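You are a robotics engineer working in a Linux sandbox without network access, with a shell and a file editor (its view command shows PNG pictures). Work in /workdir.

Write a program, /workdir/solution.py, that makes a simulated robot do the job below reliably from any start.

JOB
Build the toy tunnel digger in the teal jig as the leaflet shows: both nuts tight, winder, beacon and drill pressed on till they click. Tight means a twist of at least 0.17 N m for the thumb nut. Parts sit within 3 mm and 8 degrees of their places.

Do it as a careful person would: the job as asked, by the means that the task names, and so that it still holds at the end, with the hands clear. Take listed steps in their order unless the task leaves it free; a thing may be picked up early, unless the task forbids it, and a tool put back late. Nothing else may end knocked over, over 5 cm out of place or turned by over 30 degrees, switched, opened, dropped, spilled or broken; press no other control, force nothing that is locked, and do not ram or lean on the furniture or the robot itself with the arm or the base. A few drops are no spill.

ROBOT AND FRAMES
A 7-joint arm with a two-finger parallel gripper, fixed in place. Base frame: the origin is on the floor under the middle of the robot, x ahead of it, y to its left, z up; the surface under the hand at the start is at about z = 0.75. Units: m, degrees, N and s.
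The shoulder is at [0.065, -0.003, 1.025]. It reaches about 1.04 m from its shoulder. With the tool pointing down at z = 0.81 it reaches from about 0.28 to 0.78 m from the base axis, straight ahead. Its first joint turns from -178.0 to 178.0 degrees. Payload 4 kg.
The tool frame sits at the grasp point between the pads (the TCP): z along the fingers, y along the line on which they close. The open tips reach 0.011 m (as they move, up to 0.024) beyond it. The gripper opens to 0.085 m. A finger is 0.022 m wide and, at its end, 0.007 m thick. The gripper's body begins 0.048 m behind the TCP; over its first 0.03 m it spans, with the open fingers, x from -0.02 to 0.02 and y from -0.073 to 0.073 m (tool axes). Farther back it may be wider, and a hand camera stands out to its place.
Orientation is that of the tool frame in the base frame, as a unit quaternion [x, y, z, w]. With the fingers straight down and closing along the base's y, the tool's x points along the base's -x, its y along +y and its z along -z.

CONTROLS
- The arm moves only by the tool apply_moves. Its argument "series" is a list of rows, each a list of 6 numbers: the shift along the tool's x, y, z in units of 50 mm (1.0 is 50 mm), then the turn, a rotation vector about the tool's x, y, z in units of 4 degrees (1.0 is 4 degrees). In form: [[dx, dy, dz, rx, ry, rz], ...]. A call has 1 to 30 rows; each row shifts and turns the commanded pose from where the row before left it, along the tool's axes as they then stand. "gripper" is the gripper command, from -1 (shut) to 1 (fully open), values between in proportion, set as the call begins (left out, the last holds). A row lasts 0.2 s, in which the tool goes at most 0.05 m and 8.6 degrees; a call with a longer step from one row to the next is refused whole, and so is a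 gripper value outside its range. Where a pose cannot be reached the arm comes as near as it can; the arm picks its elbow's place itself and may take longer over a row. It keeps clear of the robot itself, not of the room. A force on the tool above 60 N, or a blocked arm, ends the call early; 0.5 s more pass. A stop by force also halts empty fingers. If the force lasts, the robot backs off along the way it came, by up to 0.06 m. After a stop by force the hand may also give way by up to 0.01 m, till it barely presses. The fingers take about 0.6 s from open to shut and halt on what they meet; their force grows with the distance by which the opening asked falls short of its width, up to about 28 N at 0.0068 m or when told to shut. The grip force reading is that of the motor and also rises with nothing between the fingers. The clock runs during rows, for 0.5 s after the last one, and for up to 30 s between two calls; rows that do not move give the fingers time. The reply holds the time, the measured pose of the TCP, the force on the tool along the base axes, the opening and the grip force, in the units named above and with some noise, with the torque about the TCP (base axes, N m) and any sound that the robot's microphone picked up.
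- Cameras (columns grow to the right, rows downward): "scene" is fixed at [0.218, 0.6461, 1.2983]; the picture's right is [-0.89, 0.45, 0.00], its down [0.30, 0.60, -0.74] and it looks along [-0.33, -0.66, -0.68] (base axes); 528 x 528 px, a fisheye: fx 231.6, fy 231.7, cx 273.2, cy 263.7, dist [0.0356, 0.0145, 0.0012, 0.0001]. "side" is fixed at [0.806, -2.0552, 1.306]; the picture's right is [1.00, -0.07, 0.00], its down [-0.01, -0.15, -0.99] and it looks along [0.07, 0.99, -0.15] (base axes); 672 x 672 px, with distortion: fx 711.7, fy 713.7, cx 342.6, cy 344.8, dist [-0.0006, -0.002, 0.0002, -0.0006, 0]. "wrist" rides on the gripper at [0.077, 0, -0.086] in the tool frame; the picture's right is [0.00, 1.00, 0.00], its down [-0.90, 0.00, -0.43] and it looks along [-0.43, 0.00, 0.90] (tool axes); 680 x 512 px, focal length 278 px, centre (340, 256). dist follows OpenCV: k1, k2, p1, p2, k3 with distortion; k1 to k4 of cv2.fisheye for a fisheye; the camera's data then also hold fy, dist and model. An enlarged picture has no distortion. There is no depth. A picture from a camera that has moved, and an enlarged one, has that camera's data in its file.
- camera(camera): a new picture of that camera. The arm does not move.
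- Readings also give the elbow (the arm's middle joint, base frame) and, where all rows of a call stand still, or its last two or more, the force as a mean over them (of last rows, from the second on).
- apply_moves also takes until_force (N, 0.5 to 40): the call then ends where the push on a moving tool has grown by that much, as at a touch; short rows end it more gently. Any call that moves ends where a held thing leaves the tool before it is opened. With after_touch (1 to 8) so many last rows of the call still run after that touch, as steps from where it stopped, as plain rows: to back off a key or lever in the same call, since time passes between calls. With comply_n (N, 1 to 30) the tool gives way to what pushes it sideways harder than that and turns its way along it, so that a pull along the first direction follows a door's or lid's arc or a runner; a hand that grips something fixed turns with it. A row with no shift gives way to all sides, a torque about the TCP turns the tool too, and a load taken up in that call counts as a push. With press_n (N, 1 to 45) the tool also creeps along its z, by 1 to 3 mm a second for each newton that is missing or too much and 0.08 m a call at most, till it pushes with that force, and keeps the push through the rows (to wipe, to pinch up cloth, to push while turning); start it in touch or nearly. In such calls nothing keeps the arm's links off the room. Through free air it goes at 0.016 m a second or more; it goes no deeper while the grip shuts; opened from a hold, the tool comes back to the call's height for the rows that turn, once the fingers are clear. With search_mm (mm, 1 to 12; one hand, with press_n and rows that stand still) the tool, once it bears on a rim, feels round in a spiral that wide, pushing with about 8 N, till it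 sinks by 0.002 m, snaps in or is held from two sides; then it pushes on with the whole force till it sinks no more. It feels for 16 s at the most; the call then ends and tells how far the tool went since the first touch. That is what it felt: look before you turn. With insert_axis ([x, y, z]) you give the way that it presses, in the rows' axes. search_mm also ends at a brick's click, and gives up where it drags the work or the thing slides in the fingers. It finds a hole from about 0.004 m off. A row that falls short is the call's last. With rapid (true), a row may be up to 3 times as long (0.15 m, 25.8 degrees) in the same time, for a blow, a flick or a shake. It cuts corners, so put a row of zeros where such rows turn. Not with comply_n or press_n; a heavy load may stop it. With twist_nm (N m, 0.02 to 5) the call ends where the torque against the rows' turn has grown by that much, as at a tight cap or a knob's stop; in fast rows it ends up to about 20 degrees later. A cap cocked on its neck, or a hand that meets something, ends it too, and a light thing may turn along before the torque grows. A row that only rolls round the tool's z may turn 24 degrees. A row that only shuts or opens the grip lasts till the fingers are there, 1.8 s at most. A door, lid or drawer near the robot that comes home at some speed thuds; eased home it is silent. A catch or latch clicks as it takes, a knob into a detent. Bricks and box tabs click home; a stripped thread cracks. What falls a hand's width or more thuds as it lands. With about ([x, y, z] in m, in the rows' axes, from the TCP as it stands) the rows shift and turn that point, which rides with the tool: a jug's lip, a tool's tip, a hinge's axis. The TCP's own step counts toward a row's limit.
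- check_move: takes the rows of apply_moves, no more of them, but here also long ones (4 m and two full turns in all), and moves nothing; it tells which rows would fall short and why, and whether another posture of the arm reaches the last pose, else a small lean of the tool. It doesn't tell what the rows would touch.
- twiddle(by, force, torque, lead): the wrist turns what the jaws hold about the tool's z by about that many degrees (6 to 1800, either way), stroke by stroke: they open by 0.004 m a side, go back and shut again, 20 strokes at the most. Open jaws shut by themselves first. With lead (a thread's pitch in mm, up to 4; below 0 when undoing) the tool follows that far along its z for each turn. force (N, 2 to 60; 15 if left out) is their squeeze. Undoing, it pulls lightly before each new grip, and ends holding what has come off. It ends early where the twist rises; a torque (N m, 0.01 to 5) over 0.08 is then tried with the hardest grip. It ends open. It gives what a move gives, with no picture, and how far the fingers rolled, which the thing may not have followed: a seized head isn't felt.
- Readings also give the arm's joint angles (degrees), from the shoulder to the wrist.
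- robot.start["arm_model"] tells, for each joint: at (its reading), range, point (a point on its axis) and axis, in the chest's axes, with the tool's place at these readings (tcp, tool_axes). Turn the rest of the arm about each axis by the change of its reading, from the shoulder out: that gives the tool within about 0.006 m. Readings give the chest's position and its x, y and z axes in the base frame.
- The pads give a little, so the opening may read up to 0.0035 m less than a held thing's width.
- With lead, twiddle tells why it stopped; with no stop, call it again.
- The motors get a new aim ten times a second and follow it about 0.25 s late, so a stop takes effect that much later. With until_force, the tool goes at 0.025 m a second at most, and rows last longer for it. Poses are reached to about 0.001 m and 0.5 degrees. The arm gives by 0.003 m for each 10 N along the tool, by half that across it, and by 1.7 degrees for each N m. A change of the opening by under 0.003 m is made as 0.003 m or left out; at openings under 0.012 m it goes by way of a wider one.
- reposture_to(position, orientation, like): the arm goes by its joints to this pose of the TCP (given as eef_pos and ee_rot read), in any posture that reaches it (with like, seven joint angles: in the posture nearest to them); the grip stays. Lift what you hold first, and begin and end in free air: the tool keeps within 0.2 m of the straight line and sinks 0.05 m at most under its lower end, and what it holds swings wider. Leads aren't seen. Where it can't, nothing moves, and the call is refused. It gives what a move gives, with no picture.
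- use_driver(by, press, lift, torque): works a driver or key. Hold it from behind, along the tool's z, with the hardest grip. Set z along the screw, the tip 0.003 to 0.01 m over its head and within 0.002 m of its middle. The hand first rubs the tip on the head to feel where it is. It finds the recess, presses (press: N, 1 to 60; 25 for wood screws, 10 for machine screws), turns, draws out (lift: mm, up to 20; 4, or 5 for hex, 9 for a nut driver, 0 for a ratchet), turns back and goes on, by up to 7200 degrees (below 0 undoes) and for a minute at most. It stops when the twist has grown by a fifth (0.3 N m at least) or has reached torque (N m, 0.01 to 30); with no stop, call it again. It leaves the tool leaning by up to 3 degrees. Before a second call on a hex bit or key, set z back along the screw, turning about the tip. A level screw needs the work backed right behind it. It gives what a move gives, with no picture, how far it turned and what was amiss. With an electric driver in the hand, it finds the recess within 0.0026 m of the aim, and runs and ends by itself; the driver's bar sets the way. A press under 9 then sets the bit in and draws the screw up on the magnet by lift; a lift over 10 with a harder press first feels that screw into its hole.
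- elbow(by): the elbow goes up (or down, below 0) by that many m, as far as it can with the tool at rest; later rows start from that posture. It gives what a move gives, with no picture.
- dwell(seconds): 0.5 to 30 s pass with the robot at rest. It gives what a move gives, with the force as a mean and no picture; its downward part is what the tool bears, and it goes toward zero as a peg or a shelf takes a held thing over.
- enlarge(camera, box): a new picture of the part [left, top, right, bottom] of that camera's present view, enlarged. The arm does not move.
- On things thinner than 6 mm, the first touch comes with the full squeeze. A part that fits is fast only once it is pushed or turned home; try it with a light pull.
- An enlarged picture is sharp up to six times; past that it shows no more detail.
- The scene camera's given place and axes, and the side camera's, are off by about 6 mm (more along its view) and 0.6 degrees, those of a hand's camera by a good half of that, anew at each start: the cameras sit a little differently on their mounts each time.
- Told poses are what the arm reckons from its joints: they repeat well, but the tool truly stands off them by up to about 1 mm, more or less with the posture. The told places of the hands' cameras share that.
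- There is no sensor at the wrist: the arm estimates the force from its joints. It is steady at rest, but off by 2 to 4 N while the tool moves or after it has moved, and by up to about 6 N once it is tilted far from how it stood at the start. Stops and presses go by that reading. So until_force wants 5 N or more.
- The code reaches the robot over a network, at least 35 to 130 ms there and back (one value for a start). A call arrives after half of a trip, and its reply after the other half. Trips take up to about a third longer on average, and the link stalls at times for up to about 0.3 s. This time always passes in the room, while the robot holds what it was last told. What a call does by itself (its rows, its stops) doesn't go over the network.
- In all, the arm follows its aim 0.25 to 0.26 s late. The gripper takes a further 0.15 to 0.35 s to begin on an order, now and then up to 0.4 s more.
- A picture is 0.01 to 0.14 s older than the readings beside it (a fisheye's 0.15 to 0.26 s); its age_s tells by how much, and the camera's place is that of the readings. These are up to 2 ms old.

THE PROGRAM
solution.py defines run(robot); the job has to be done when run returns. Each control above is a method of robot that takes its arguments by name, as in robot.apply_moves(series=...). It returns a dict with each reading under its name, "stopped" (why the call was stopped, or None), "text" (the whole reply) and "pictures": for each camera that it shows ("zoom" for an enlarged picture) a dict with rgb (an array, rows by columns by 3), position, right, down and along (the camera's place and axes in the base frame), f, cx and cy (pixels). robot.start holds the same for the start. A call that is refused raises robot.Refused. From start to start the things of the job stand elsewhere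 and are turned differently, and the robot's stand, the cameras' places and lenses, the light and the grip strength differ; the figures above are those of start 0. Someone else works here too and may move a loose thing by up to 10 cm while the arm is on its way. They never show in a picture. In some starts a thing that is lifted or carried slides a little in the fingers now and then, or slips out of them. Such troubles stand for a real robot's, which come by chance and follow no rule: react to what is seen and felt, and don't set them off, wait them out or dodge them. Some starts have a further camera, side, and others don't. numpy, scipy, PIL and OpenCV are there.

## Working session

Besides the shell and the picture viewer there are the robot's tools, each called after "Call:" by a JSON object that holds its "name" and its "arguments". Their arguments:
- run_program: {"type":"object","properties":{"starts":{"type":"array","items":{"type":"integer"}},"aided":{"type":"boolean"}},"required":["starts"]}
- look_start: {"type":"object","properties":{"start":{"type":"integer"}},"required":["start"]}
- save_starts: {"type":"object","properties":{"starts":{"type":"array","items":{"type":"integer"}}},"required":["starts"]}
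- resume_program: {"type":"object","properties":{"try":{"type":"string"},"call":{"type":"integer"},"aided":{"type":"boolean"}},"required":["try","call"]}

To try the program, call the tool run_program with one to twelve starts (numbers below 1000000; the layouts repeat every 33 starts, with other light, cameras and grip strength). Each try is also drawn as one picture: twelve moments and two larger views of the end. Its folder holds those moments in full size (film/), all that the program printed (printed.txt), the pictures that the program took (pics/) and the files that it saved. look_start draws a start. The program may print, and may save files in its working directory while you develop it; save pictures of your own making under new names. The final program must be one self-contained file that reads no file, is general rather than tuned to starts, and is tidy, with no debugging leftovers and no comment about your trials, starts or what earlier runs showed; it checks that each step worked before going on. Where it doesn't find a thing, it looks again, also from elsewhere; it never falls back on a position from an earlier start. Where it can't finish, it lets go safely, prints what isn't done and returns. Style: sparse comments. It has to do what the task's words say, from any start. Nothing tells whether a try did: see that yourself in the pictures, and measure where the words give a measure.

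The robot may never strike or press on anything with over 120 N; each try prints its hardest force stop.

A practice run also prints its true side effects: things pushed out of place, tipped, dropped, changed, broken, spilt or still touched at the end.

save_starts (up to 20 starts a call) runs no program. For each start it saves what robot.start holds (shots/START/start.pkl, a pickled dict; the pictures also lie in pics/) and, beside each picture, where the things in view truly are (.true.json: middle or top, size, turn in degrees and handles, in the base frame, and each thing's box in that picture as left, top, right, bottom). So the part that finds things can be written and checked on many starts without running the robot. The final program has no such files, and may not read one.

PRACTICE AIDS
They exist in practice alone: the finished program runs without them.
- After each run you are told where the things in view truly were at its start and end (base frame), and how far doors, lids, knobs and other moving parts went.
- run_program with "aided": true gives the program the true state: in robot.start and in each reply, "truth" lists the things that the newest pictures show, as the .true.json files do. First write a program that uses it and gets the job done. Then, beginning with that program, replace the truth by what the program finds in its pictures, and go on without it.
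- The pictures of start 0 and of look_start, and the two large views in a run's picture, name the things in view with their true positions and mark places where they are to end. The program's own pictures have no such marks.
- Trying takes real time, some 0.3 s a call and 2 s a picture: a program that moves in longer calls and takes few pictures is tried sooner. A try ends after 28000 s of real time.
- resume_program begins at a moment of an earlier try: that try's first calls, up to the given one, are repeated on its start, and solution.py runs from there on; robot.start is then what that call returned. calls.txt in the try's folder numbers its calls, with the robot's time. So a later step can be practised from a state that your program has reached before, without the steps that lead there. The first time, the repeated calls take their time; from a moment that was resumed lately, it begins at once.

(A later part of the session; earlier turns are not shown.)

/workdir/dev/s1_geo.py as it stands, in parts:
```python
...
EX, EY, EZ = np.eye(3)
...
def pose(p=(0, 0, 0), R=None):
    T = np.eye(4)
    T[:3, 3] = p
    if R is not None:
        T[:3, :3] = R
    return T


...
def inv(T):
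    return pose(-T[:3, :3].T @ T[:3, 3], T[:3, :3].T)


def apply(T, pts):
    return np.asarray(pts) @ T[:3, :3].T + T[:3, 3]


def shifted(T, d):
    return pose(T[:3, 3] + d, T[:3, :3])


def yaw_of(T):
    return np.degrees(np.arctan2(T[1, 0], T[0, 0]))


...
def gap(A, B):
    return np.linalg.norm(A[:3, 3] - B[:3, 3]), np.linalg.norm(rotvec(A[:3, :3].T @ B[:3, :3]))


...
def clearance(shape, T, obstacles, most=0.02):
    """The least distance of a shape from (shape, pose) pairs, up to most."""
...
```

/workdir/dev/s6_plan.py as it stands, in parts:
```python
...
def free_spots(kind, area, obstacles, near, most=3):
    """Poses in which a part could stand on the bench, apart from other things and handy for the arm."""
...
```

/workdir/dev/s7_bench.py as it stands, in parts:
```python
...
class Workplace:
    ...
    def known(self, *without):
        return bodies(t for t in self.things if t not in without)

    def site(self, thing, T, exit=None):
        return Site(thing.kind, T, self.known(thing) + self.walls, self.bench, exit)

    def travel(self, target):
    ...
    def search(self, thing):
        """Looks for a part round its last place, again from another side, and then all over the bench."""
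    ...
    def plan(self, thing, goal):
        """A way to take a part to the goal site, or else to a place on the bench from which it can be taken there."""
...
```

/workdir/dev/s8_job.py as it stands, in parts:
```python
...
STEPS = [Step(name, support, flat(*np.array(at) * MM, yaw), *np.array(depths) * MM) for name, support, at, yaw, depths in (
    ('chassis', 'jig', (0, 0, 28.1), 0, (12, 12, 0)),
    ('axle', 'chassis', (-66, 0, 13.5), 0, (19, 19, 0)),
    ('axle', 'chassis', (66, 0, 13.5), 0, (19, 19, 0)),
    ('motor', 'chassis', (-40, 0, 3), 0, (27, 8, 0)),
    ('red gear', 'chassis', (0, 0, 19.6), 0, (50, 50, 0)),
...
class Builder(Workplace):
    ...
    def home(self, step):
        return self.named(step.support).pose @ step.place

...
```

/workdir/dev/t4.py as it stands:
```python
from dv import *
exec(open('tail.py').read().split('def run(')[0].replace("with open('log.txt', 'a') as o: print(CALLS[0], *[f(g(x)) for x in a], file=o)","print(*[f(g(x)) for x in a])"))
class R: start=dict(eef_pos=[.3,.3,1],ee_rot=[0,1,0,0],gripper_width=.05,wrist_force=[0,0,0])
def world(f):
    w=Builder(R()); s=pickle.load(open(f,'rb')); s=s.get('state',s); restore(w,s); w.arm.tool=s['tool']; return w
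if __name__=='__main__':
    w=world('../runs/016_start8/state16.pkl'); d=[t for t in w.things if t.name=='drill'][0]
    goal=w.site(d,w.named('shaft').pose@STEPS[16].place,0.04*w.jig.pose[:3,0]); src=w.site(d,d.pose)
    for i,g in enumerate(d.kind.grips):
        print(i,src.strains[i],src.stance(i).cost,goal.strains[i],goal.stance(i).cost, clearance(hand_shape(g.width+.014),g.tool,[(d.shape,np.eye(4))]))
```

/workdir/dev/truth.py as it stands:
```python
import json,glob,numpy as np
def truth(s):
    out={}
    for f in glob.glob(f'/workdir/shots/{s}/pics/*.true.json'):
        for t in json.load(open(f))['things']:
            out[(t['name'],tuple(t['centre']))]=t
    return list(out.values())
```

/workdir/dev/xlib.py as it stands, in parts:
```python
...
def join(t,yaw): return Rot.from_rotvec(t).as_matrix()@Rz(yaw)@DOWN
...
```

```bash
cd /workdir; cat runs/018_start2/log.txt | cut -c1-220 | tail -60; ls runs/018_start2 runs/018_start2/film
```

```text
171 plan motor 0.93 0.00 0.198 0.728 True tilt 0.00 roll -79.33
175 inspect motor 0.239 222 moved (5.20 -2.70 0.00) 0.0458
177 search motor 0 ((0.31 (-1.77 0.0134 -0.324)) (0.31 (-1.77 0.0134 -0.324)) (0.27 (-29.35 89.03 -0.456)))
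179 inspect motor 0.36 271 moved (1.70 0.00 -0.00) 0.587
179 plan motor 0.93 0.00 0.198 0.728 True tilt 0.00 roll -79.26
182 inspect motor 0.253 222 moved (5.20 -2.90 0.00) 0.139
184 search motor 0 ((0.3 (-2.29 2.90 -0.401)) (0.3 (-0.0223 -0.11 -1.01)) (0.29 (-3.19 -0.152 0.0918)))
186 inspect motor 0.3 270 moved (2.00 -2.10 0.00) 6.01
186 plan motor 0.92 0.00 0.194 0.728 True tilt 0.00 roll -77.74
189 inspect motor 0.225 222 moved (5.30 -2.10 0.00) 0.154
191 search motor 0 ((0.32 (-1.27 0.0501 -0.435)) (0.32 (-1.51 -0.94 0.362)) (0.32 (-1.51 -0.94 0.362)))
193 inspect motor 0.278 271 moved (1.80 -1.10 0.00) 5.28
195 inspect motor 0.366 271 moved (1.70 0.1 0.00) 0.94
195 plan motor 0.93 0.00 0.197 0.728 True tilt 0.00 roll -78.86
198 inspect motor 0.249 222 moved (5.70 -2.70 0.00) 0.563
200 search motor 0 ((0.31 (-1.68 -0.0191 -0.397)) (0.31 (-1.72 0.0256 -0.749)) (0.29 (-1.31 0.867 -0.532)))
202 inspect motor 0.359 271 moved (1.70 0.1 -0.00) 2.24
202 TROUBLE the motor would not keep still
202 plan motor 0.93 0.00 0.198 0.728 True tilt 0.00 roll -79.32
205 inspect motor 0.22 222 moved (5.40 -3.00 0.00) 0.142
207 search motor 0 ((0.31 (-1.49 -0.195 -0.671)) (0.3 (-0.0774 -0.272 -1.40)) (0.3 (-1.08 0.217 -0.422)))
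209 inspect motor 0.372 271 moved (1.30 0.1 -0.00) 0.102
209 plan motor 0.93 0.00 0.199 0.728 True tilt 0.00 roll -79.42
212 inspect motor 0.233 222 moved (5.60 -3.00 0.00) 0.294
214 search motor 0 ((0.3 (-1.58 -0.0356 -0.337)) (0.29 (-1.40 0.0391 -0.691)) (0.28 (-2.86 2.70 -0.551)))
216 inspect motor 0.383 271 moved (1.80 0.2 -0.00) 1.97
216 plan motor 0.93 0.00 0.198 0.728 True tilt 0.00 roll -79.24
220 inspect motor 0.252 222 moved (5.40 -3.00 0.00) 0.181
222 search motor 0 ((0.31 (-1.76 -0.232 -0.389)) (0.3 (-1.68 -0.173 -0.497)) (0.28 (-1.38 0.738 -0.568)))
224 inspect motor 0.374 270 moved (1.40 0.00 -0.00) 2.27
224 plan motor 0.93 0.00 0.199 0.728 True tilt 0.00 roll -79.42
227 inspect motor 0.216 222 moved (-4.60 -1.90 0.00) 2.01
229 search motor 0 ((0.31 (0.339 0.00565 -1.02)) (0.31 (0.339 0.00565 -1.02)) (0.3 (-2.91 1.84 -0.476)))
231 inspect motor 0.364 270 moved (5.40 -0.4 0.00) 0.208
231 plan motor 0.92 0.00 0.195 0.728 True tilt 0.00 roll -78.18
234 inspect motor 0.247 222 moved (-0.7 -2.30 0.00) 0.604
236 search motor 0 ((0.36 (-7.83 0.167 -0.497)) (0.34 (-7.09 0.381 -0.254)) (0.32 (-7.71 0.137 -0.496)))
238 inspect motor 0.385 270 moved (2.00 0.6 0.00) 2.67
238 TROUBLE the motor would not keep still
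238 plan motor 0.93 0.00 0.199 0.728 True tilt 0.00 roll -79.44
239 glide stopped None (0.00615 0.229) (84.10 38.10 16.10 89.40 -12.40 54.30 -69.10) ()
239 TROUBLE the arm was stopped on its way
239 Traceback (most recent call last):
  File "solution.py", line 1478, in run
    w.fit_part(STEPS[k])
    ~~~~~~~~~~^^^^^^^^^^
  File "solution.py", line 1417, in fit_part
    raise reason
  File "solution.py", line 1409, in fit_part
    self.fetch(step)
    ~~~~~~~~~~^^^^^^
  File "solution.py", line 1298, in fetch
    plan = self.pick(thing, goal)
  File "solution.py", line 1165, in pick
    self.travel(before @ grip @ flat(0, 0, -HOVER))
    ~~~~~~~~~~~^^^^^^^^^^^^^^^^^^^^^^^^^^^^^^^^^^^^
  File "solution.py", line 1025, in travel
    raise Trouble('the arm was stopped on its way')
<run_path>.Trouble: the arm was stopped on its way

runs/018_start2:
calls.txt
cam.pkl
film
film.png
log.txt
pics
printed.txt
replies.txt
solution.py
state0.pkl
state1.pkl
state2.pkl
state3.pkl
v0031.jpg
v0031.pkl
v0041.jpg
v0041.pkl
v0048.jpg
v0048.pkl
v0051.jpg
v0051.pkl
v0058.jpg
v0058.pkl
v0065.jpg
v0065.pkl
v0068.jpg
v0068.pkl
v0078.jpg
v0078.pkl
v0085.jpg
v0085.pkl
v0089.jpg
v0089.pkl
v0097.jpg
v0097.pkl
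v0099.jpg
v0099.pkl
v0102.jpg
v0102.pkl
v0104.jpg
v0104.pkl
v0106.jpg
v0106.pkl
v0109.jpg
v0109.pkl
v0111.jpg
v0111.pkl
v0113.jpg
v0113.pkl
v0116.jpg
v0116.pkl
v0118.jpg
v0118.pkl
v0120.jpg
v0120.pkl
v0123.jpg
v0123.pkl
v0125.jpg
v0125.pkl
v0127.jpg
v0127.pkl
v0131.jpg
v0131.pkl
v0133.jpg
v0133.pkl
v0135.jpg
v0135.pkl
v0138.jpg
v0138.pkl
v0140.jpg
v0140.pkl
v0142.jpg
v0142.pkl
v0145.jpg
v0145.pkl
v0147.jpg
v0147.pkl
v0149.jpg
v0149.pkl
v0152.jpg
v0152.pkl
v0154.jpg
v0154.pkl
v0156.jpg
v0156.pkl
v0159.jpg
v0159.pkl
v0161.jpg
v0161.pkl
v0163.jpg
v0163.pkl
v0167.jpg
v0167.pkl
v0169.jpg
v0169.pkl
v0171.jpg
v0171.pkl
v0175.jpg
v0175.pkl
v0177.jpg
v0177.pkl
v0179.jpg
v0179.pkl
v0182.jpg
v0182.pkl
v0184.jpg
v0184.pkl
v0186.jpg
v0186.pkl
v0189.jpg
v0189.pkl
v0191.jpg
v0191.pkl
v0193.jpg
v0193.pkl
v0195.jpg
v0195.pkl
v0198.jpg
v0198.pkl
v0200.jpg
v0200.pkl
v0202.jpg
v0202.pkl
v0205.jpg
v0205.pkl
v0207.jpg
v0207.pkl
v0209.jpg
v0209.pkl
v0212.jpg
v0212.pkl
v0214.jpg
v0214.pkl
v0216.jpg
v0216.pkl
v0220.jpg
v0220.pkl
v0222.jpg
v0222.pkl
v0224.jpg
v0224.pkl
v0227.jpg
v0227.pkl
v0229.jpg
v0229.pkl
v0231.jpg
v0231.pkl
v0234.jpg
v0234.pkl
v0236.jpg
v0236.pkl
v0238.jpg
v0238.pkl

runs/018_start2/film:
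00_0s.png
01_17s.png
02_70s.png
03_87s.png
04_113s.png
05_135s.png
06_170s.png
07_204s.png
08_260s.png
09_307s.png
10_386s.png
11_447s.png
```

View /workdir/runs/018_start3/film.png

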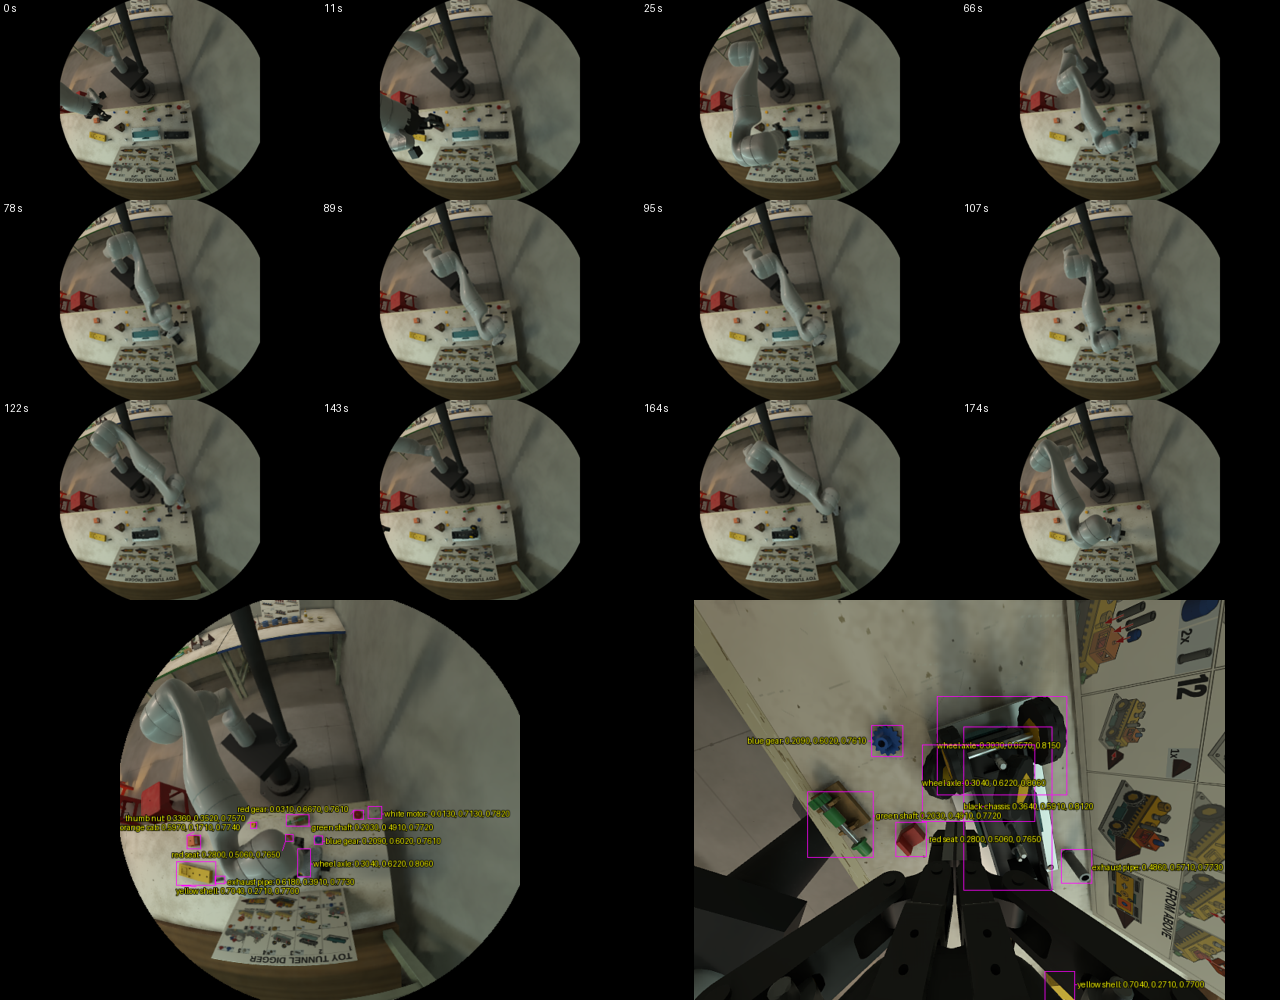

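```bash
cd /workdir; awk '$1>=64 && $1<=71 || $1>=93' runs/018_start3/replies.txt | sed 's/"clock.*chest axes//; s/.clock: .*chest axes//' | cut -c1-620; cat runs/018_start3/calls.txt | sed -n 64,72p | cut -c1-200; head -40 runs/018_start2/log.txt | tail -22 | cut -c1-200
```

```text
64 enlarge {'camera': 'wrist', 'box': [302, 172, 491, 314]} {'stopped': None, '3.60 times; it has an f, cx and cy of its own': ''} '3.60 times; it has an f, cx and cy of its own'
65 apply_moves {'series': 7, 'until_force': 6.0} {'stopped': None, 'clock': 121.8, 'eef_pos': [0.0822, 0.5945, 0.8401], 'ee_rot': [0.417, 0.909, 0.0, 0.001], 'wrist_force': [0.1, -1.2, 1.3], 'torque': [0.17, 0.01, 0.1], 'gripper_width': 0.026, 'grasp_force': 0.1, 'joint angles': [80.1, 50.5, -15.9, 68.8, 13.9, 62.5, 33.8], 'elbow': [0.121, 0.3181, 1.294], "joints allow a turn about the tool's z of": [250.0, -160.0]} : [[1.0, 0.0, 0.0], [0.0, 1.0, 0.0], [0.0, 0.0, 1.0]]"
66 apply_moves {'series': 2, 'until_force': 6.0} {'stopped': None, 'clock': 122.8, 'eef_pos': [0.0814, 0.5936, 0.8382], 'ee_rot': [0.417, 0.909, 0.0, 0.001], 'wrist_force': [0.2, 0.1, -0.4], 'torque': [0.03, 0.08, 0.07], 'gripper_width': 0.0265, 'grasp_force': 0.0, 'joint angles': [80.2, 50.6, -15.8, 69.1, 13.9, 62.2, 33.7], 'elbow': [0.121, 0.318, 1.2931], "joints allow a turn about the tool's z of": [250.0, -160.0]} : [[1.0, 0.0, 0.0], [0.0, 1.0, 0.0], [0.0, 0.0, 1.0]]"
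67 apply_moves {'series': 7, 'until_force': 6} {'stopped': None, 'clock': 124.9, 'eef_pos': [0.0816, 0.5941, 0.8181], 'ee_rot': [0.417, 0.909, 0.0, 0.001], 'wrist_force': [-0.4, 0.0, -0.4], 'torque': [0.04, -0.02, 0.08], 'gripper_width': 0.026, 'grasp_force': 0.0, 'joint angles': [80.2, 52.1, -15.6, 70.0, 14.3, 59.8, 33.4], 'elbow': [0.1219, 0.3249, 1.285], "joints allow a turn about the tool's z of": [250.0, -170.0]} : [[1.0, 0.0, 0.0], [0.0, 1.0, 0.0], [0.0, 0.0, 1.0]]"
68 apply_moves {'series': 1, 'gripper': -1.0} {'stopped': None, 'clock': 126.1, 'eef_pos': [0.0815, 0.5941, 0.8183], 'ee_rot': [0.417, 0.909, 0.0, 0.001], 'wrist_force': [-0.4, 0.1, 0.0], 'mean force': [-0.33, 0.06, -0.19], 'torque': [0.03, 0.0, 0.08], 'gripper_width': 0.014, 'grasp_force': 29.0, 'joint angles': [80.2, 52.1, -15.6, 70.0, 14.3, 59.9, 33.4], 'elbow': [0.1219, 0.3249, 1.285], "joints allow a turn about the tool's z of": [250.0, -170.0]} : [[1.0, 0.0, 0.0], [0.0, 1.0, 0.0], [0.0, 0.0, 1.0]]"
69 apply_moves {'series': 3} {'stopped': None, 'clock': 127.5, 'eef_pos': [0.0819, 0.5938, 0.838], 'ee_rot': [0.417, 0.909, 0.0, 0.001], 'wrist_force': [-0.3, -1.1, -1.1], 'torque': [0.24, 0.06, -0.15], 'gripper_width': 0.0136, 'grasp_force': 28.8, 'joint angles': [80.1, 50.6, -16.0, 69.0, 14.0, 62.2, 33.6], 'elbow': [0.1218, 0.3181, 1.293], "joints allow a turn about the tool's z of": [250.0, -160.0]} : [[1.0, 0.0, 0.0], [0.0, 1.0, 0.0], [0.0, 0.0, 1.0]]"
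70 apply_moves {'series': 17} {'stopped': 'stopped in row 17: the held thing left the tool; the commanded pose is now the measured one', 'clock': 131.7, 'eef_pos': [0.2906, 0.61, 0.8689], 'ee_rot': [0.379, 0.926, 0.001, 0.0], 'wrist_force': [-0.3, 0.1, 0.2], 'mean force': [-0.45, -0.84, 2.14], 'torque': [0.12, -0.04, -0.06], 'gripper_width': 0.0, 'grasp_force': 21.9, 'joint angles': [62.8, 57.2, -17.8, 48.8, 15.4, 75.7, 58.9], 'elbow': [0.226, 0.3111, 1.2539], "joints allow a turn about the tool's z of": [260.0, -130.0], 'stopped in row 17': 'the held thing left the tool; the commanded pose is now the measured on
71 apply_moves {'series': 11} {'stopped': None, 'clock': 134.6, 'eef_pos': [0.2933, 0.5813, 1.0111], 'ee_rot': [0.826, 0.559, 0.058, -0.041], 'wrist_force': [0.1, -0.4, -0.3], 'mean force': [-0.23, -0.79, -0.36], 'torque': [0.12, 0.1, 0.01], 'gripper_width': 0.0, 'grasp_force': 22.4, 'joint angles': [65.5, 40.2, -5.5, 55.4, 3.7, 76.5, -1.8], 'elbow': [0.177, 0.2439, 1.3473], "joints allow a turn about the tool's z of": [190.0, -200.0]} : [[1.0, 0.0, 0.0], [0.0, 1.0, 0.0], [0.0, 0.0, 1.0]]"
93 enlarge {'camera': 'wrist', 'box': [303, 172, 493, 315]} {'stopped': None, '3.58 times; it has an f, cx and cy of its own': ''} '3.58 times; it has an f, cx and cy of its own'
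94 apply_moves {'series': 7, 'until_force': 6.0} {'stopped': None, 'clock': 162.6, 'eef_pos': [0.0558, 0.7101, 0.8398], 'ee_rot': [0.424, 0.901, 0.036, -0.078], 'wrist_force': [-0.4, -2.1, -1.2], 'torque': [0.22, 0.01, 0.05], 'gripper_width': 0.0267, 'grasp_force': 0.1, 'joint angles': [80.4, 62.6, -21.6, 44.4, 13.7, 67.5, 35.7], 'elbow': [0.1281, 0.3659, 1.221], "joints allow a turn about the tool's z of": [230.0, -150.0]} : [[1.0, 0.0, 0.0], [0.0, 1.0, 0.0], [0.0, 0.0, 1.0]]"
95 apply_moves {'series': 2, 'until_force': 6.0} {'stopped': None, 'clock': 163.6, 'eef_pos': [0.0563, 0.711, 0.8366], 'ee_rot': [0.424, 0.901, 0.036, -0.078], 'wrist_force': [-0.6, -1.4, 0.5], 'torque': [0.26, -0.08, 0.03], 'gripper_width': 0.0267, 'grasp_force': 0.0, 'joint angles': [80.5, 62.9, -21.6, 44.2, 13.8, 67.3, 35.7], 'elbow': [0.1278, 0.3681, 1.2181], "joints allow a turn about the tool's z of": [230.0, -150.0]} : [[1.0, 0.0, 0.0], [0.0, 1.0, 0.0], [0.0, 0.0, 1.0]]"
96 apply_moves {'series': 7, 'until_force': 6} {'stopped': None, 'clock': 165.6, 'eef_pos': [0.0535, 0.714, 0.8175], 'ee_rot': [0.424, 0.901, 0.036, -0.078], 'wrist_force': [-0.6, -2.3, 0.4], 'torque': [0.34, -0.06, -0.06], 'gripper_width': 0.0267, 'grasp_force': 0.0, 'joint angles': [80.8, 64.5, -21.4, 44.4, 14.0, 65.6, 35.6], 'elbow': [0.1271, 0.3731, 1.2082], "joints allow a turn about the tool's z of": [230.0, -150.0]} : [[1.0, 0.0, 0.0], [0.0, 1.0, 0.0], [0.0, 0.0, 1.0]]"
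97 apply_moves {'series': 1, 'gripper': -1.0} {'stopped': None, 'clock': 167.0, 'eef_pos': [0.0535, 0.714, 0.8177], 'ee_rot': [0.424, 0.901, 0.036, -0.079], 'wrist_force': [-0.7, -2.4, 0.5], 'mean force': [-0.67, -2.3, 0.32], 'torque': [0.36, -0.06, -0.06], 'gripper_width': 0.014, 'grasp_force': 28.5, 'joint angles': [80.7, 64.5, -21.4, 44.3, 13.9, 65.6, 35.6], 'elbow': [0.1271, 0.3731, 1.2082], "joints allow a turn about the tool's z of": [230.0, -150.0]} : [[1.0, 0.0, 0.0], [0.0, 1.0, 0.0], [0.0, 0.0, 1.0]]"
98 apply_moves {'series': 3} {'stopped': None, 'clock': 168.3, 'eef_pos': [0.0535, 0.714, 0.838], 'ee_rot': [0.424, 0.901, 0.036, -0.079], 'wrist_force': [-0.6, -1.5, -1.3], 'torque': [0.27, -0.03, -0.06], 'gripper_width': 0.014, 'grasp_force': 29.3, 'joint angles': [80.9, 63.3, -21.5, 43.0, 13.7, 68.0, 35.7], 'elbow': [0.1251, 0.3691, 1.216], "joints allow a turn about the tool's z of": [230.0, -150.0]} : [[1.0, 0.0, 0.0], [0.0, 1.0, 0.0], [0.0, 0.0, 1.0]]"
99 apply_moves {'series': 17} {'stopped': None, 'clock': 172.3, 'eef_pos': [0.2918, 0.6106, 0.8713], 'ee_rot': [0.378, 0.926, 0.002, 0.0], 'wrist_force': [0.6, -0.1, 3.7], 'mean force': [-0.21, 0.0, 3.05], 'torque': [0.01, 0.08, -0.05], 'gripper_width': 0.0, 'grasp_force': 19.7, 'joint angles': [61.8, 57.5, -20.7, 48.5, 17.9, 76.2, 57.9], 'elbow': [0.2319, 0.3091, 1.253], "joints allow a turn about the tool's z of": [260.0, -130.0]} : [[1.0, 0.0, 0.0], [0.0, 1.0, 0.0001], [0.0, -0.0001, 1.0]]"
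100 enlarge {'camera': 'wrist', 'box': [278, 170, 557, 380]} {'stopped': None, '2.44 times; it has an f, cx and cy of its own': ''} '2.44 times; it has an f, cx and cy of its own'
101 apply_moves {'series': 11} {'stopped': 'stopped in row 3: the held thing left the tool; the commanded pose is now the measured one', 'clock': 173.6, 'eef_pos': [0.2916, 0.603, 0.904], 'ee_rot': [0.513, 0.858, 0.017, -0.004], 'wrist_force': [-0.5, -0.5, 0.8], 'torque': [0.11, -0.11, 0.02], 'gripper_width': 0.0, 'grasp_force': 23.5, 'joint angles': [62.0, 52.9, -17.8, 51.4, 14.6, 75.5, 42.0], 'elbow': [0.2222, 0.2931, 1.2801], "joints allow a turn about the tool's z of": [240.0, -150.0], 'stopped in row 3': 'the held thing left the tool; the commanded pose is now the measured one'} : [[1.0, 0.0, 0.0], [0.0, 1.0
64 119.6 s enlarge
65 121.8 s apply_moves
66 122.8 s apply_moves
67 124.9 s apply_moves
68 126.1 s apply_moves
69 127.5 s apply_moves
70 131.7 s apply_moves
71 134.6 s apply_moves
72 134.7 s enlarge
28 found motor (0.58 0.58) (-0.313 -0.181)
28 found winder (0.46 0.45) (0.456 -0.02)
28 === step 0 chassis clock 30.10 real 111.39
28 plan chassis 2.85 1.60 0.55 0.696 True tilt 24.00 roll -59.96
31 inspect chassis 0.625 1779 moved (-0.689 -0.251 0.00) 0.0368
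41 hold 0.621 (1.10 -0.9 0.00) (-0.052 0.269 -0.082) slid 0.619 (1.10 -0.9 0.2) (-0.088 0.331 -0.094) w 56.20
41 support jig 0.646 292 (-1.00 -0.208 -0.00) 0.207 tilt 24.02 roll 117.09 d 0.614
44 insert (-0.164 0.087 0.493) force (0.7 -0.9 5.40) ()
48 placed chassis 0.624 1846 (0.186 -0.379 0.168) 0.066 free 0.628 (0.174 -0.422 0.66) (-0.103 0.121 0.067)
48 === step 1 axle clock 93.80 real 151.34
48 plan axle 2.03 0.00 0.131 1.90 True tilt 0.00 roll 52.39
51 inspect axle 0.43 385 moved (-0.07 -0.29 0.00) 0.754
58 hold 0.464 (-0.346 -0.329 -0.00) (-0.692 -0.13 0.531) slid 0.491 (-2.10 -0.4 -1.10) (-0.5 2.90 0.9) w 14.00
58 support chassis 0.562 749 (0.36 0.023 0.00) 0.0387 tilt 0.362 roll 82.56 d 0.568
61 insert (-0.293 0.507 0.707) force (-0.4 -1.60 3.70) ()
65 placed axle 0.495 296 (0.085 -0.172 -0.096) 0.835 free 0.505 (-0.294 -0.889 0.808) (-1.80 2.40 0.1)
65 === step 2 axle clock 119.80 real 177.36
65 plan axle 2.04 0.00 0.138 1.90 True tilt 0.00 roll 55.24
68 inspect axle 0.547 401 moved (2.20 0.3 0.00) 0.0883
78 hold 0.425 (-0.659 0.309 -0.011) (-0.373 -0.591 -0.483) slid 0.492 (-2.00 1.10 -3.10) (0.8 3.70 0.3) w 14.00
78 support chassis 0.291 827 (-0.528 -0.075 0.00) 0.119 tilt 0.229 roll -83.63 d 0.639
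81 insert (-0.666 -0.066 -0.637) force (-2.40 -0.3 4.10) ()
```

```bash
cd /workdir; sed -n 40,52p runs/018_start2/log.txt | cut -c1-200; awk '$1>=89 && $1<=96' runs/018_start2/replies.txt | sed "s/'elbow.*//" | cut -c1-480; cd dev; cat > t5.py <<'E'
from t4 import *
import re
def tool_at(run,call):
    for l in open(run+'/replies.txt'):
        if l.startswith(f'{call} '):
            p=eval(re.search(r"'eef_pos': (\[.*?\])",l).group(1)); q=eval(re.search(r"'ee_rot': (\[.*?\])",l).group(1))
            return pose(p,Rotation.from_quat(q).as_matrix())
if __name__=='__main__':
  for run,v,call,k,wd in (('../runs/018_start3','v0064.pkl',69,1,.014),('../runs/018_start2','v0089.pkl',94,3,.032)):
    w=world(run+'/'+v); step=STEPS[k]; A=tool_at(run,call)
    thing=min([t for t in w.things if t.name==step.name],key=lambda t:gap(t.pose,A)[0])
    goal=w.site(thing,w.home(step),(step.entry+.015)*EZ); plan=w.plan(thing,goal)
    w.held=thing; w.grip=plan.place.turn@plan.grip.tool; w.arm.aim=A; w.arm.width=wd
    def glide(path):
        for T in path:
            P=T@inv(w.grip); print((inv(w.jig.pose)@P)[:3,3]*1000, round(yaw_of(inv(w.jig.pose)@P)), round(1000*clearance(thing.shape,P,w.known(thing)),1))
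        return True
    w.arm.glide=glide
    w.travel(shifted(w.home(step),(step.entry+.015)*EZ)@w.grip)
E
python t5.py
```

```text
81 insert (-0.666 -0.066 -0.637) force (-2.40 -0.3 4.10) ()
85 placed axle 0.576 315 (0.242 -0.328 0.104) -0.0584 free 0.675 (0.9 -0.5 1.60) (-0.401 -0.595 0.105)
85 === step 3 motor clock 151.40 real 215.26
85 plan motor 0.736 0.00 0.00846 0.728 True tilt 0.00 roll -3.39
89 inspect motor 0.895 222 moved (0.594 -0.68 0.00) 0.243
95 glide stopped stopped in row 5: the held thing left the tool; the commanded pose is now the measured one (0.23 38.58) (65.30 40.30 -10.90 89.50 9.00 51.10 17.50) ()
95 TROUBLE the arm was stopped on its way
95 DROPPED motor (-0.23 -0.126 0.091) ()
97 search motor 0 ((0.41 (-11.88 4.26 0.323)) (0.34 (-15.56 10.20 -0.34)) (0.31 (-23.94 8.86 -0.746)))
99 inspect motor 0.437 271 moved (-1.10 0.9 0.00) 0.43
99 plan motor 0.92 0.00 0.196 0.728 True tilt 0.00 roll -78.53
102 inspect motor 0.279 222 moved (0.1 -2.80 -0.00) 0.709
104 search motor 0 ((0.33 (-7.81 0.122 0.244)) (0.32 (-7.33 0.174 0.238)) (0.29 (-7.56 1.02 -0.621)))
89 enlarge {'camera': 'wrist', 'box': [264, 193, 421, 311]} {'stopped': None, '4.33 times; it has an f, cx and cy of its own': ''} '4.33 times; it has an f, cx and cy of its own'
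90 apply_moves {'series': 7, 'until_force': 6.0} {'stopped': None, 'clock': 160.4, 'eef_pos': [0.12, 0.504, 0.8256], 'ee_rot': [0.766, 0.643, 0.001, 0.0], 'wrist_force': [-1.9, -0.1, 0.4], 'torque': [0.12, -0.45, -0.02], 'gripper_width': 0.046, 'grasp_force': 0.1, 'joint angles': [79.1, 40.8, -6.4, 91.2, 5.7, 48.2, -7.8], 
91 apply_moves {'series': 2, 'until_force': 6.0} {'stopped': None, 'clock': 161.4, 'eef_pos': [0.121, 0.5055, 0.8234], 'ee_rot': [0.766, 0.643, 0.001, 0.0], 'wrist_force': [-1.6, -0.2, 0.1], 'torque': [0.13, -0.23, 0.02], 'gripper_width': 0.046, 'grasp_force': 0.1, 'joint angles': [79.0, 41.2, -6.4, 90.9, 5.8, 48.1, -7.7], 
92 apply_moves {'series': 7, 'until_force': 6} {'stopped': None, 'clock': 163.4, 'eef_pos': [0.1217, 0.5057, 0.8033], 'ee_rot': [0.766, 0.643, 0.001, 0.0], 'wrist_force': [-0.2, -1.5, 0.1], 'torque': [0.26, -0.14, 0.01], 'gripper_width': 0.046, 'grasp_force': 0.1, 'joint angles': [79.1, 43.1, -6.2, 91.8, 6.1, 45.5, -7.9], 
93 apply_moves {'series': 1, 'gripper': -1.0} {'stopped': None, 'clock': 165.0, 'eef_pos': [0.1217, 0.5057, 0.8035], 'ee_rot': [0.766, 0.643, 0.001, 0.0], 'wrist_force': [-0.1, -1.5, 0.2], 'mean force': [-0.09, -1.55, 0.2], 'torque': [0.26, -0.15, 0.0], 'gripper_width': 0.032, 'grasp_force': 30.8, 'joint angles': [79.1, 43.0, -6.2, 91.8, 6.1, 45.4, -7.9], 
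94 apply_moves {'series': 3} {'stopped': None, 'clock': 166.2, 'eef_pos': [0.1218, 0.5055, 0.8239], 'ee_rot': [0.766, 0.643, 0.001, 0.0], 'wrist_force': [-1.0, -1.9, -0.3], 'torque': [0.24, -0.11, 0.09], 'gripper_width': 0.032, 'grasp_force': 30.6, 'joint angles': [79.6, 41.0, -5.3, 91.0, 4.8, 48.1, -6.8], 
95 apply_moves {'series': 9} {'stopped': 'stopped in row 5: the held thing left the tool; the commanded pose is now the measured one', 'clock': 167.6, 'eef_pos': [0.2174, 0.486, 0.8401], 'ee_rot': [0.664, 0.748, -0.001, 0.0], 'wrist_force': [-1.5, -0.6, 0.2], 'torque': [0.04, -0.17, 0.08], 'gripper_width': 0.0, 'grasp_force': 22.3, 'joint angles': [65.3, 40.3, -10.9, 89.5, 9.0, 51.1, 17.5], 
96 apply_moves {'series': 8} {'stopped': None, 'clock': 169.8, 'eef_pos': [0.2119, 0.4625, 1.0155], 'ee_rot': [0.81, 0.587, 0.001, 0.001], 'wrist_force': [0.3, 0.0, -1.0], 'mean force': [0.38, -0.63, -0.36], 'torque': [-0.01, -0.2, -0.04], 'gripper_width': 0.0, 'grasp_force': 22.5, 'joint angles': [67.3, 26.0, -7.1, 78.6, 3.5, 75.5, -2.7], 
[-185.84 -139.44   49.53] -4 20.0
[-170.86 -121.88   52.8 ] -4 20.0
[-163.37 -113.11   60.44] -3 20.0
[-155.88 -104.33   68.07] -3 20.0
[-148.39  -95.55   81.71] -3 20.0
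[-140.9   -86.78   95.34] -3 20.0
[-133.41  -78.    114.98] -2 20.0
[-125.92  -69.23  134.61] -2 20.0
[-110.95  -51.68  137.88] -2 20.0
[-95.97 -34.14 141.16] -1 17.6
[-80.99 -16.6  144.43] -1 20.0
[-66.01   0.93 147.7 ] 0 20.0
[-66.01   0.93 123.7 ] 0 20.0
[-66.01   0.93  99.7 ] 0 9.9
[-66.01   0.93  75.7 ] 0 3.1
[-291.73 -166.32   22.99] -51 20.0
[-272.37 -153.58   26.86] -47 20.0
[-253.   -140.83   30.73] -43 20.0
[-233.64 -128.09   34.59] -39 20.0
[-214.27 -115.35   38.46] -35 20.0
[-194.91 -102.61   42.33] -31 20.0
[-175.54  -89.87   46.2 ] -27 20.0
[-156.17  -77.13   50.06] -24 20.0
[-146.49  -70.76   64.  ] -22 20.0
[-136.81  -64.39   77.93] -20 20.0
[-117.44  -51.65   81.8 ] -16 20.0
[-107.76  -45.28   95.73] -14 20.0
[-98.08 -38.9  109.67] -12 20.0
[-78.71 -26.16 113.53] -8 17.4
[-59.35 -13.42 117.4 ] -4 20.0
[-39.98  -0.68 121.27] 0 20.0
[-39.98  -0.68  97.27] 0 18.8
[-39.98  -0.68  73.27] 0 15.5
```

```bash
cd /workdir; for s in 0 1 2 3; do ls -l --time-style=full-iso runs/018_start$s/{cam.pkl,log.txt,film.png,solution.py} | awk '{print $7,$9}'; grep -h 'found\|edges\|jig' runs/018_start$s/log.txt | awk '{printf "%s | ", $0}' | cut -c1-1000 | sed 's/[0-9]* found //g'; echo; done; nproc; free -g
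```

```text
02:58:05.297693684 runs/018_start0/cam.pkl
00:00:00.000000000 runs/018_start0/film.png
02:58:31.736342163 runs/018_start0/log.txt
02:56:13.793093165 runs/018_start0/solution.py
2 jig (0.394 0.559 0.744) -45.22 (0.655 1692) | 24 mount (1.40 -1.30 -4.50) 4 jig (0.395 0.556 0.75) -45.57 | 24 leaflet 0.628 (0.017 0.098 0.003) -0.135 edges 0.387 0.235 0.267 | shell (0.52 0.52) (0.337 0.157) | chassis (0.53 0.53) (-0.288 0.1) | drill (0.46 0.43) (0.187 -0.065) | axle (0.69 0.69) (-0.227 -0.117) | axle (0.67 0.67) (-0.322 -0.088) | cab (0.43 0.43) (0.342 -0.062) | shaft (0.24 0.24) (-0.076 -0.182) | red gear (0.16 0.16) (-0.134 -0.104) | blue gear (0.18 0.18) (-0.163 -0.021) | seat (0.63 0.62) (0.351 -0.15) | nut (0.57 0.43) (0.069 -0.188) | nut (0.43) (0.044 -0.133) | beacon (0.66) (0.416 -0.124) | pipe (0.69 0.5) (0.108 -0.121) | pipe (0.5 0.25) (0.449 -0.043) | motor (0.66 0.66) (-0.307 -0.178) | winder (0.31 0.31) (0.176 0.059) | 

02:57:57.813494303 runs/018_start1/cam.pkl
00:00:00.000000000 runs/018_start1/film.png
02:58:28.492039691 runs/018_start1/log.txt
02:56:13.905447214 runs/018_start1/solution.py
3 jig (0.402 0.555 0.748) -45.16 (0.638 1893) | 25 mount (-3.10 0.1 0.2) 4 jig (0.401 0.555 0.75) -45.06 | 25 leaflet 0.644 (0.018 0.099 -0.003) -0.127 edges 0.389 0.235 0.269 | shell (0.64 0.64) (0.378 0.086) | chassis (0.55 0.4) (-0.288 0.046) | drill (0.76 0.76) (0.187 -0.065) | axle (0.71 0.71) (-0.315 -0.058) | axle (0.69 0.69) (-0.213 -0.083) | cab (0.52 0.52) (0.432 -0.106) | shaft (0.41 0.41) (-0.092 -0.188) | red gear (0.26 0.06) (0.123 -0.171) | blue gear (0.15 0.15) (-0.233 -0.176) | seat (0.58 0.55) (0.144 -0.051) | nut (0.46 0.41) (0.007 -0.125) | nut (0.41) (0.093 -0.095) | beacon (0.66) (0.188 -0.133) | pipe (0.58 0.5) (0.381 -0.031) | pipe (0.5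 0.21) (0.041 -0.174) | motor (0.7 0.7) (-0.301 -0.172) | winder (0.56 0.56) (0.195 0.039) | 

02:58:06.679195574 runs/018_start2/cam.pkl
00:00:00.000000000 runs/018_start2/film.png
03:05:31.827181283 runs/018_start2/log.txt
02:56:13.642459442 runs/018_start2/solution.py
4 jig (0.47 0.408 0.746) -44.92 (0.647 1791) | 28 mount (1.10 -0.1 -4.00) 4 jig (0.47 0.413 0.749) -45.04 | 28 leaflet 0.7 (0.02 0.097 0.005) 0.025 edges 0.391 0.235 0.289 | shell (0.6 0.6) (0.251 0.043) | chassis (0.51 0.5) (-0.266 0.167) | drill (0.68 0.68) (0.186 -0.065) | axle (0.74 0.74) (-0.229 -0.023) | axle (0.71 0.71) (-0.316 -0.068) | cab (0.55 0.55) (0.26 -0.158) | shaft (0.4 0.4) (-0.038 -0.179) | red gear (0.27 0.27) (-0.149 -0.088) | blue gear (0.31 0.31) (0.031 -0.111) | seat (0.63 0.63) (0.485 -0.139) | nut (0.45 0.42) (0.088 -0.117) | nut (0.42) (0.374 -0.069) | beacon (0.66) (0.45 -0.077) | pipe (0.66 0.46) (0.138 -0.149) | pipe (0.46 0.19) (0.328 -0.161) | motor (0.58 0.58) (-0.313 -0.181) | winder (0.46 0.45) (0.456 -0.02) | 41 support jig 0.646 292 (-1.00 -0.208 -0.00) 0.207 tilt 24.02 roll 117.09 d 0.614 | 

02:58:08.971959205 runs/018_start3/cam.pkl
00:00:00.000000000 runs/018_start3/film.png
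03:00:29.305162900 runs/018_start3/log.txt
02:56:13.479213241 runs/018_start3/solution.py
3 jig (0.363 0.588 0.748) -44.12 (0.583 1807) | 25 mount (-0.3 2.60 -3.10) 4 jig (0.364 0.59 0.75) -44.59 | 25 leaflet 0.625 (0.02 0.096 0.003) -0.184 edges 0.389 0.235 0.267 | shell (0.77 0.77) (0.467 0.012) | chassis (0.45 0.45) (-0.235 0.035) | drill (0.62 0.53) (0.187 -0.066) | axle (0.67 0.67) (-0.312 -0.093) | axle (0.65 0.65) (-0.201 -0.159) | cab (0.53 0.53) (0.463 -0.135) | shaft (0.32 0.32) (-0.044 -0.185) | red gear (0.18 0.18) (-0.289 -0.18) | blue gear (0.16 0.16) (-0.118 -0.101) | seat (0.43 0.43) (-0.00 -0.12) | nut (0.5 0.47) (0.145 -0.082) | nut (0.47) (0.149 -0.19) | beacon (0.49) (0.27 -0.199) | pipe (0.45 0.39) (0.321 0.035) | pipe (0.39 0.19) (0.1 0.072) | motor (0.64 0.64) (-0.354 -0.179) | winder (0.41 0.41) (0.165 0.036) | 53 support jig 0.587 278 (-0.262 -0.583 0.00) 0.0887 tilt 11.89 roll -114.37 d 0.696 | 90 

2
               total        used        free      shared  buff/cache   available
Mem:               3           0           3           0           0           3
Swap:              0           0           0
```

```bash
cd /workdir/dev; cat > t6.py <<'E'
from t4 import *
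def topview(w,extra=(),path='/workdir/pics/m.png',ret=False):
    im=np.full((640,1100,3),255,'u1'); F=inv(w.jig.pose)
    P=lambda p:np.int32(np.c_[(p[:,0]+.45)*1000,(0.33-p[:,1])*1000])
    for r in (0.3,0.5,0.66,0.8):
        a=np.radians(np.arange(0,360,2.)); cv2.polylines(im,[P(apply(F,np.c_[.06+r*np.cos(a),r*np.sin(a),0*a]))],1,(200,200,255))
    _,lo,hi=w.area; cv2.rectangle(im,*map(tuple,P(np.array([lo,hi])).tolist()),(0,0,0))
    for col,items in (((90,90,90),w.known()),((0,0,255),extra)):
        for shape,T in items:
            for s in shape.solids: cv2.polylines(im,[cv2.convexHull(P(apply(F@T,s.pts)))],1,col)
    if ret: return im
    cv2.imwrite(path,im)
if __name__=='__main__':
  ims=[]
  for s in (0,1):
    w=world(f'../runs/018_start{s}/state0.pkl'); step=STEPS[0]
    th=[t for t in w.things if t.name=='chassis'][0]
    src=w.site(th,th.pose); goal=w.site(th,w.home(step),0.027*EZ)
    ok=[i for i in range(len(th.kind.grips)) if np.isfinite(src.stance(i).cost)]
    print(s,len(ok),[(i,round(src.stance(i).cost,1),round(th.kind.grips[i].cost,1)) for i in ok][:12], np.isfinite(src.strains).sum())
    sp=free_spots(th.kind,w.area,w.known(th),th.pose[:3,3]); print(len(sp))
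    ims.append(topview(w,[(th.shape,T) for T in sp],ret=True))
  cv2.imwrite('/workdir/pics/m.png',cv2.resize(np.hstack(ims),None,fx=.75,fy=.75,interpolation=cv2.INTER_AREA))
E
python t6.py
```

```text
0 6 [(158, np.float64(1.1), 3.7), (172, np.float64(0.6), 3.4), (190, np.float64(0.8), 3.4), (191, np.float64(1.4), 3.4), (194, np.float64(1.0), 3.7), (195, np.float64(1.0), 3.7)] 7
0
1 24 [(30, np.float64(1.6), 1.3), (31, np.float64(1.6), 1.3), (66, np.float64(1.4), 1.9), (67, np.float64(1.4), 1.9), (71, np.float64(1.3), 2.2), (102, np.float64(1.1), 2.6), (103, np.float64(1.1), 2.6), (107, np.float64(1.1), 3.0), (142, np.float64(1.5), 3.7), (143, np.float64(1.5), 3.7), (186, np.float64(1.2), 3.1), (187, np.float64(1.8), 3.1)] 32
2
```

View /workdir/pics/m.png

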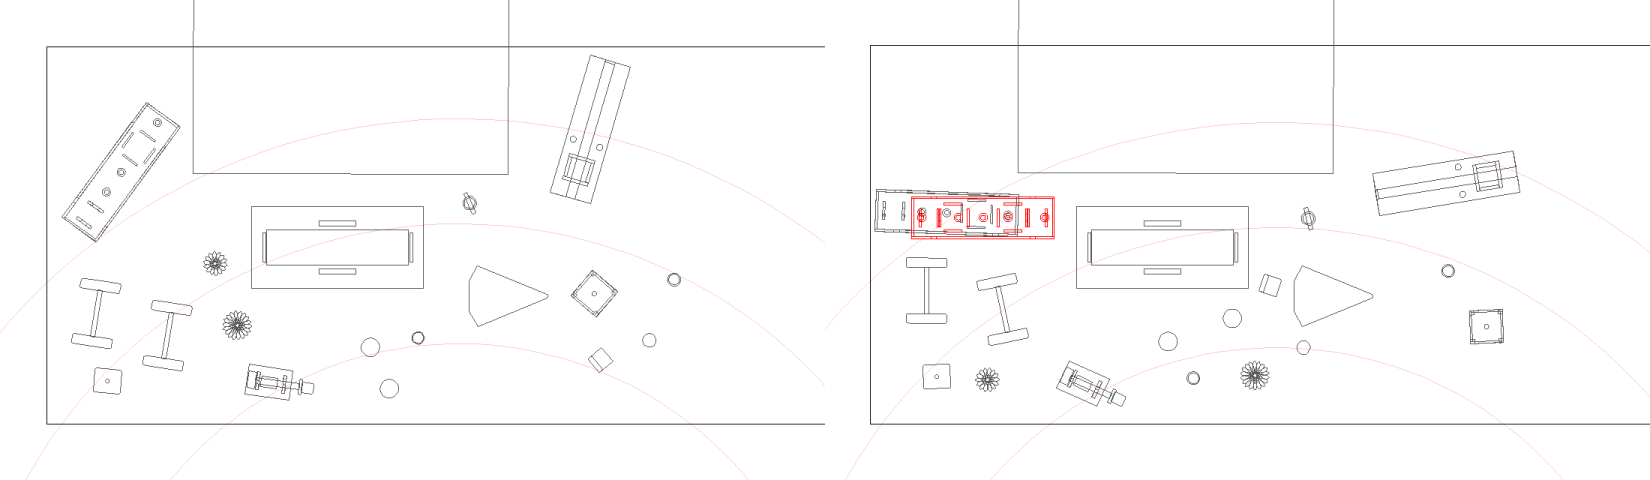

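```bash
cd /workdir/dev; cat > t7.py <<'E'
from t4 import *
from truth import truth
print({k:v for k,v in truth(0)[0].items()})
for s in (0,1,2,3):
    w=world(f'../runs/018_start{s}/state0.pkl'); tr=truth(s); out=[]
    for t in w.things:
        m=apply(t.pose,t.shape.middle); b=min(tr,key=lambda b:np.linalg.norm(np.array(b['centre'][:2])-m[:2]))
        d=apply(inv(t.pose),b['centre'])*1000
        if np.linalg.norm(np.array(b['centre'][:2])-m[:2])<0.04: out.append(f"{t.name}={b['name']} {d[0]:.0f},{d[1]:.0f} t{b.get('turn')} y{yaw_of(t.pose):.0f}")
    print(s,len(tr),' | '.join(out))
print([len({(t['name'],tuple(t['centre'])) for t in truth(s)}) for s in range(33)])
E
python t7.py
```

```text
{'name': 'black chassis', 'centre': [0.268, 0.834, 0.784], 'size': [0.19, 0.056, 0.069], 'yaw': -171.0, 'tilt': 0, 'foot_top_z': [0.75, 0.819], 'box': [275, 509, 352, 546]}
0 16 shell=yellow shell -1,1 tNone y-152 | chassis=black chassis -3,-2 tNone y-172 | axle=wheel axle -2,-5 tNone y126 | axle=wheel axle -2,-3 tNone y126 | cab=orange cab 3,-2 tNone y4 | shaft=green shaft 5,3 tNone y-54 | rest=green shaft 5,3 tNone y-54 | red gear=red gear 3,-2 tNone y10 | blue gear=blue gear 5,-0 tNone y24 | seat=red seat 5,-2 tNone y-6 | nut=thumb nut 6,-1 tNone y0 | nut=thumb nut 5,-0 tNone y0 | beacon=blue beacon 4,-2 tNone y-0 | pipe=exhaust pipe 6,-1 tNone y-0 | pipe=exhaust pipe 4,-1 tNone y-0 | motor=white motor -3,-4 tNone y130 | winder=silver winder 3,-3 tNone y68
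1 16 shell=yellow shell -2,-0 tNone y-36 | chassis=black chassis 1,2 tNone y133 | axle=wheel axle 1,1 tNone y135 | axle=wheel axle 1,1 tNone y146 | cab=orange cab 0,2 tNone y47 | shaft=green shaft -1,-2 tNone y-69 | rest=green shaft -1,-2 tNone y-69 | red gear=red gear -2,-0 tNone y6 | blue gear=blue gear -2,0 tNone y8 | seat=red seat -4,-1 tNone y-64 | nut=thumb nut -1,0 tNone y0 | nut=thumb nut -2,0 tNone y0 | beacon=blue beacon -1,0 tNone y-0 | pipe=exhaust pipe -1,1 tNone y0 | pipe=exhaust pipe -1,0 tNone y-0 | motor=white motor 2,1 tNone y136 | winder=silver winder -1,1 tNone y58
2 16 shell=yellow shell 0,2 tNone y-41 | chassis=black chassis -0,-1 tNone y-154 | axle=wheel axle -0,-2 tNone y122 | axle=wheel axle 0,-2 tNone y134 | cab=orange cab 1,-2 tNone y77 | shaft=green shaft 0,1 tNone y-26 | rest=green shaft 0,1 tNone y-26 | red gear=red gear 1,1 tNone y-0 | blue gear=blue gear 1,1 tNone y12 | seat=red seat 2,-1 tNone y92 | nut=thumb nut 1,1 tNone y-0 | nut=thumb nut 1,1 tNone y-0 | beacon=blue beacon 1,1 tNone y0 | pipe=exhaust pipe 1,1 tNone y0 | pipe=exhaust pipe 1,1 tNone y-0 | motor=white motor 2,-1 tNone y80 | winder=silver winder 0,-1 tNone y105
3 16 shell=yellow shell -1,-0 tNone y-54 | chassis=black chassis -0,-1 tNone y127 | axle=wheel axle 1,-1 tNone y130 | axle=wheel axle 2,-1 tNone y130 | cab=orange cab 1,3 tNone y53 | shaft=green shaft -2,2 tNone y-32 | rest=green shaft -2,2 tNone y-32 | red gear=red gear 0,2 tNone y22 | blue gear=blue gear 1,2 tNone y15 | seat=red seat 2,0 tNone y62 | nut=thumb nut -1,2 tNone y-0 | nut=thumb nut -1,2 tNone y-0 | beacon=blue beacon -0,3 tNone y-0 | pipe=exhaust pipe 0,2 tNone y-0 | pipe=exhaust pipe -0,0 tNone y-0 | motor=white motor 1,-2 tNone y152 | winder=silver winder 0,-0 tNone y87
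[16, 16, 16, 16, 16, 16, 16, 16, 16, 16, 16, 16, 16, 16, 16, 16, 16, 16, 16, 16, 16, 16, 16, 16, 16, 16, 16, 16, 16, 16, 16, 16, 16]
```

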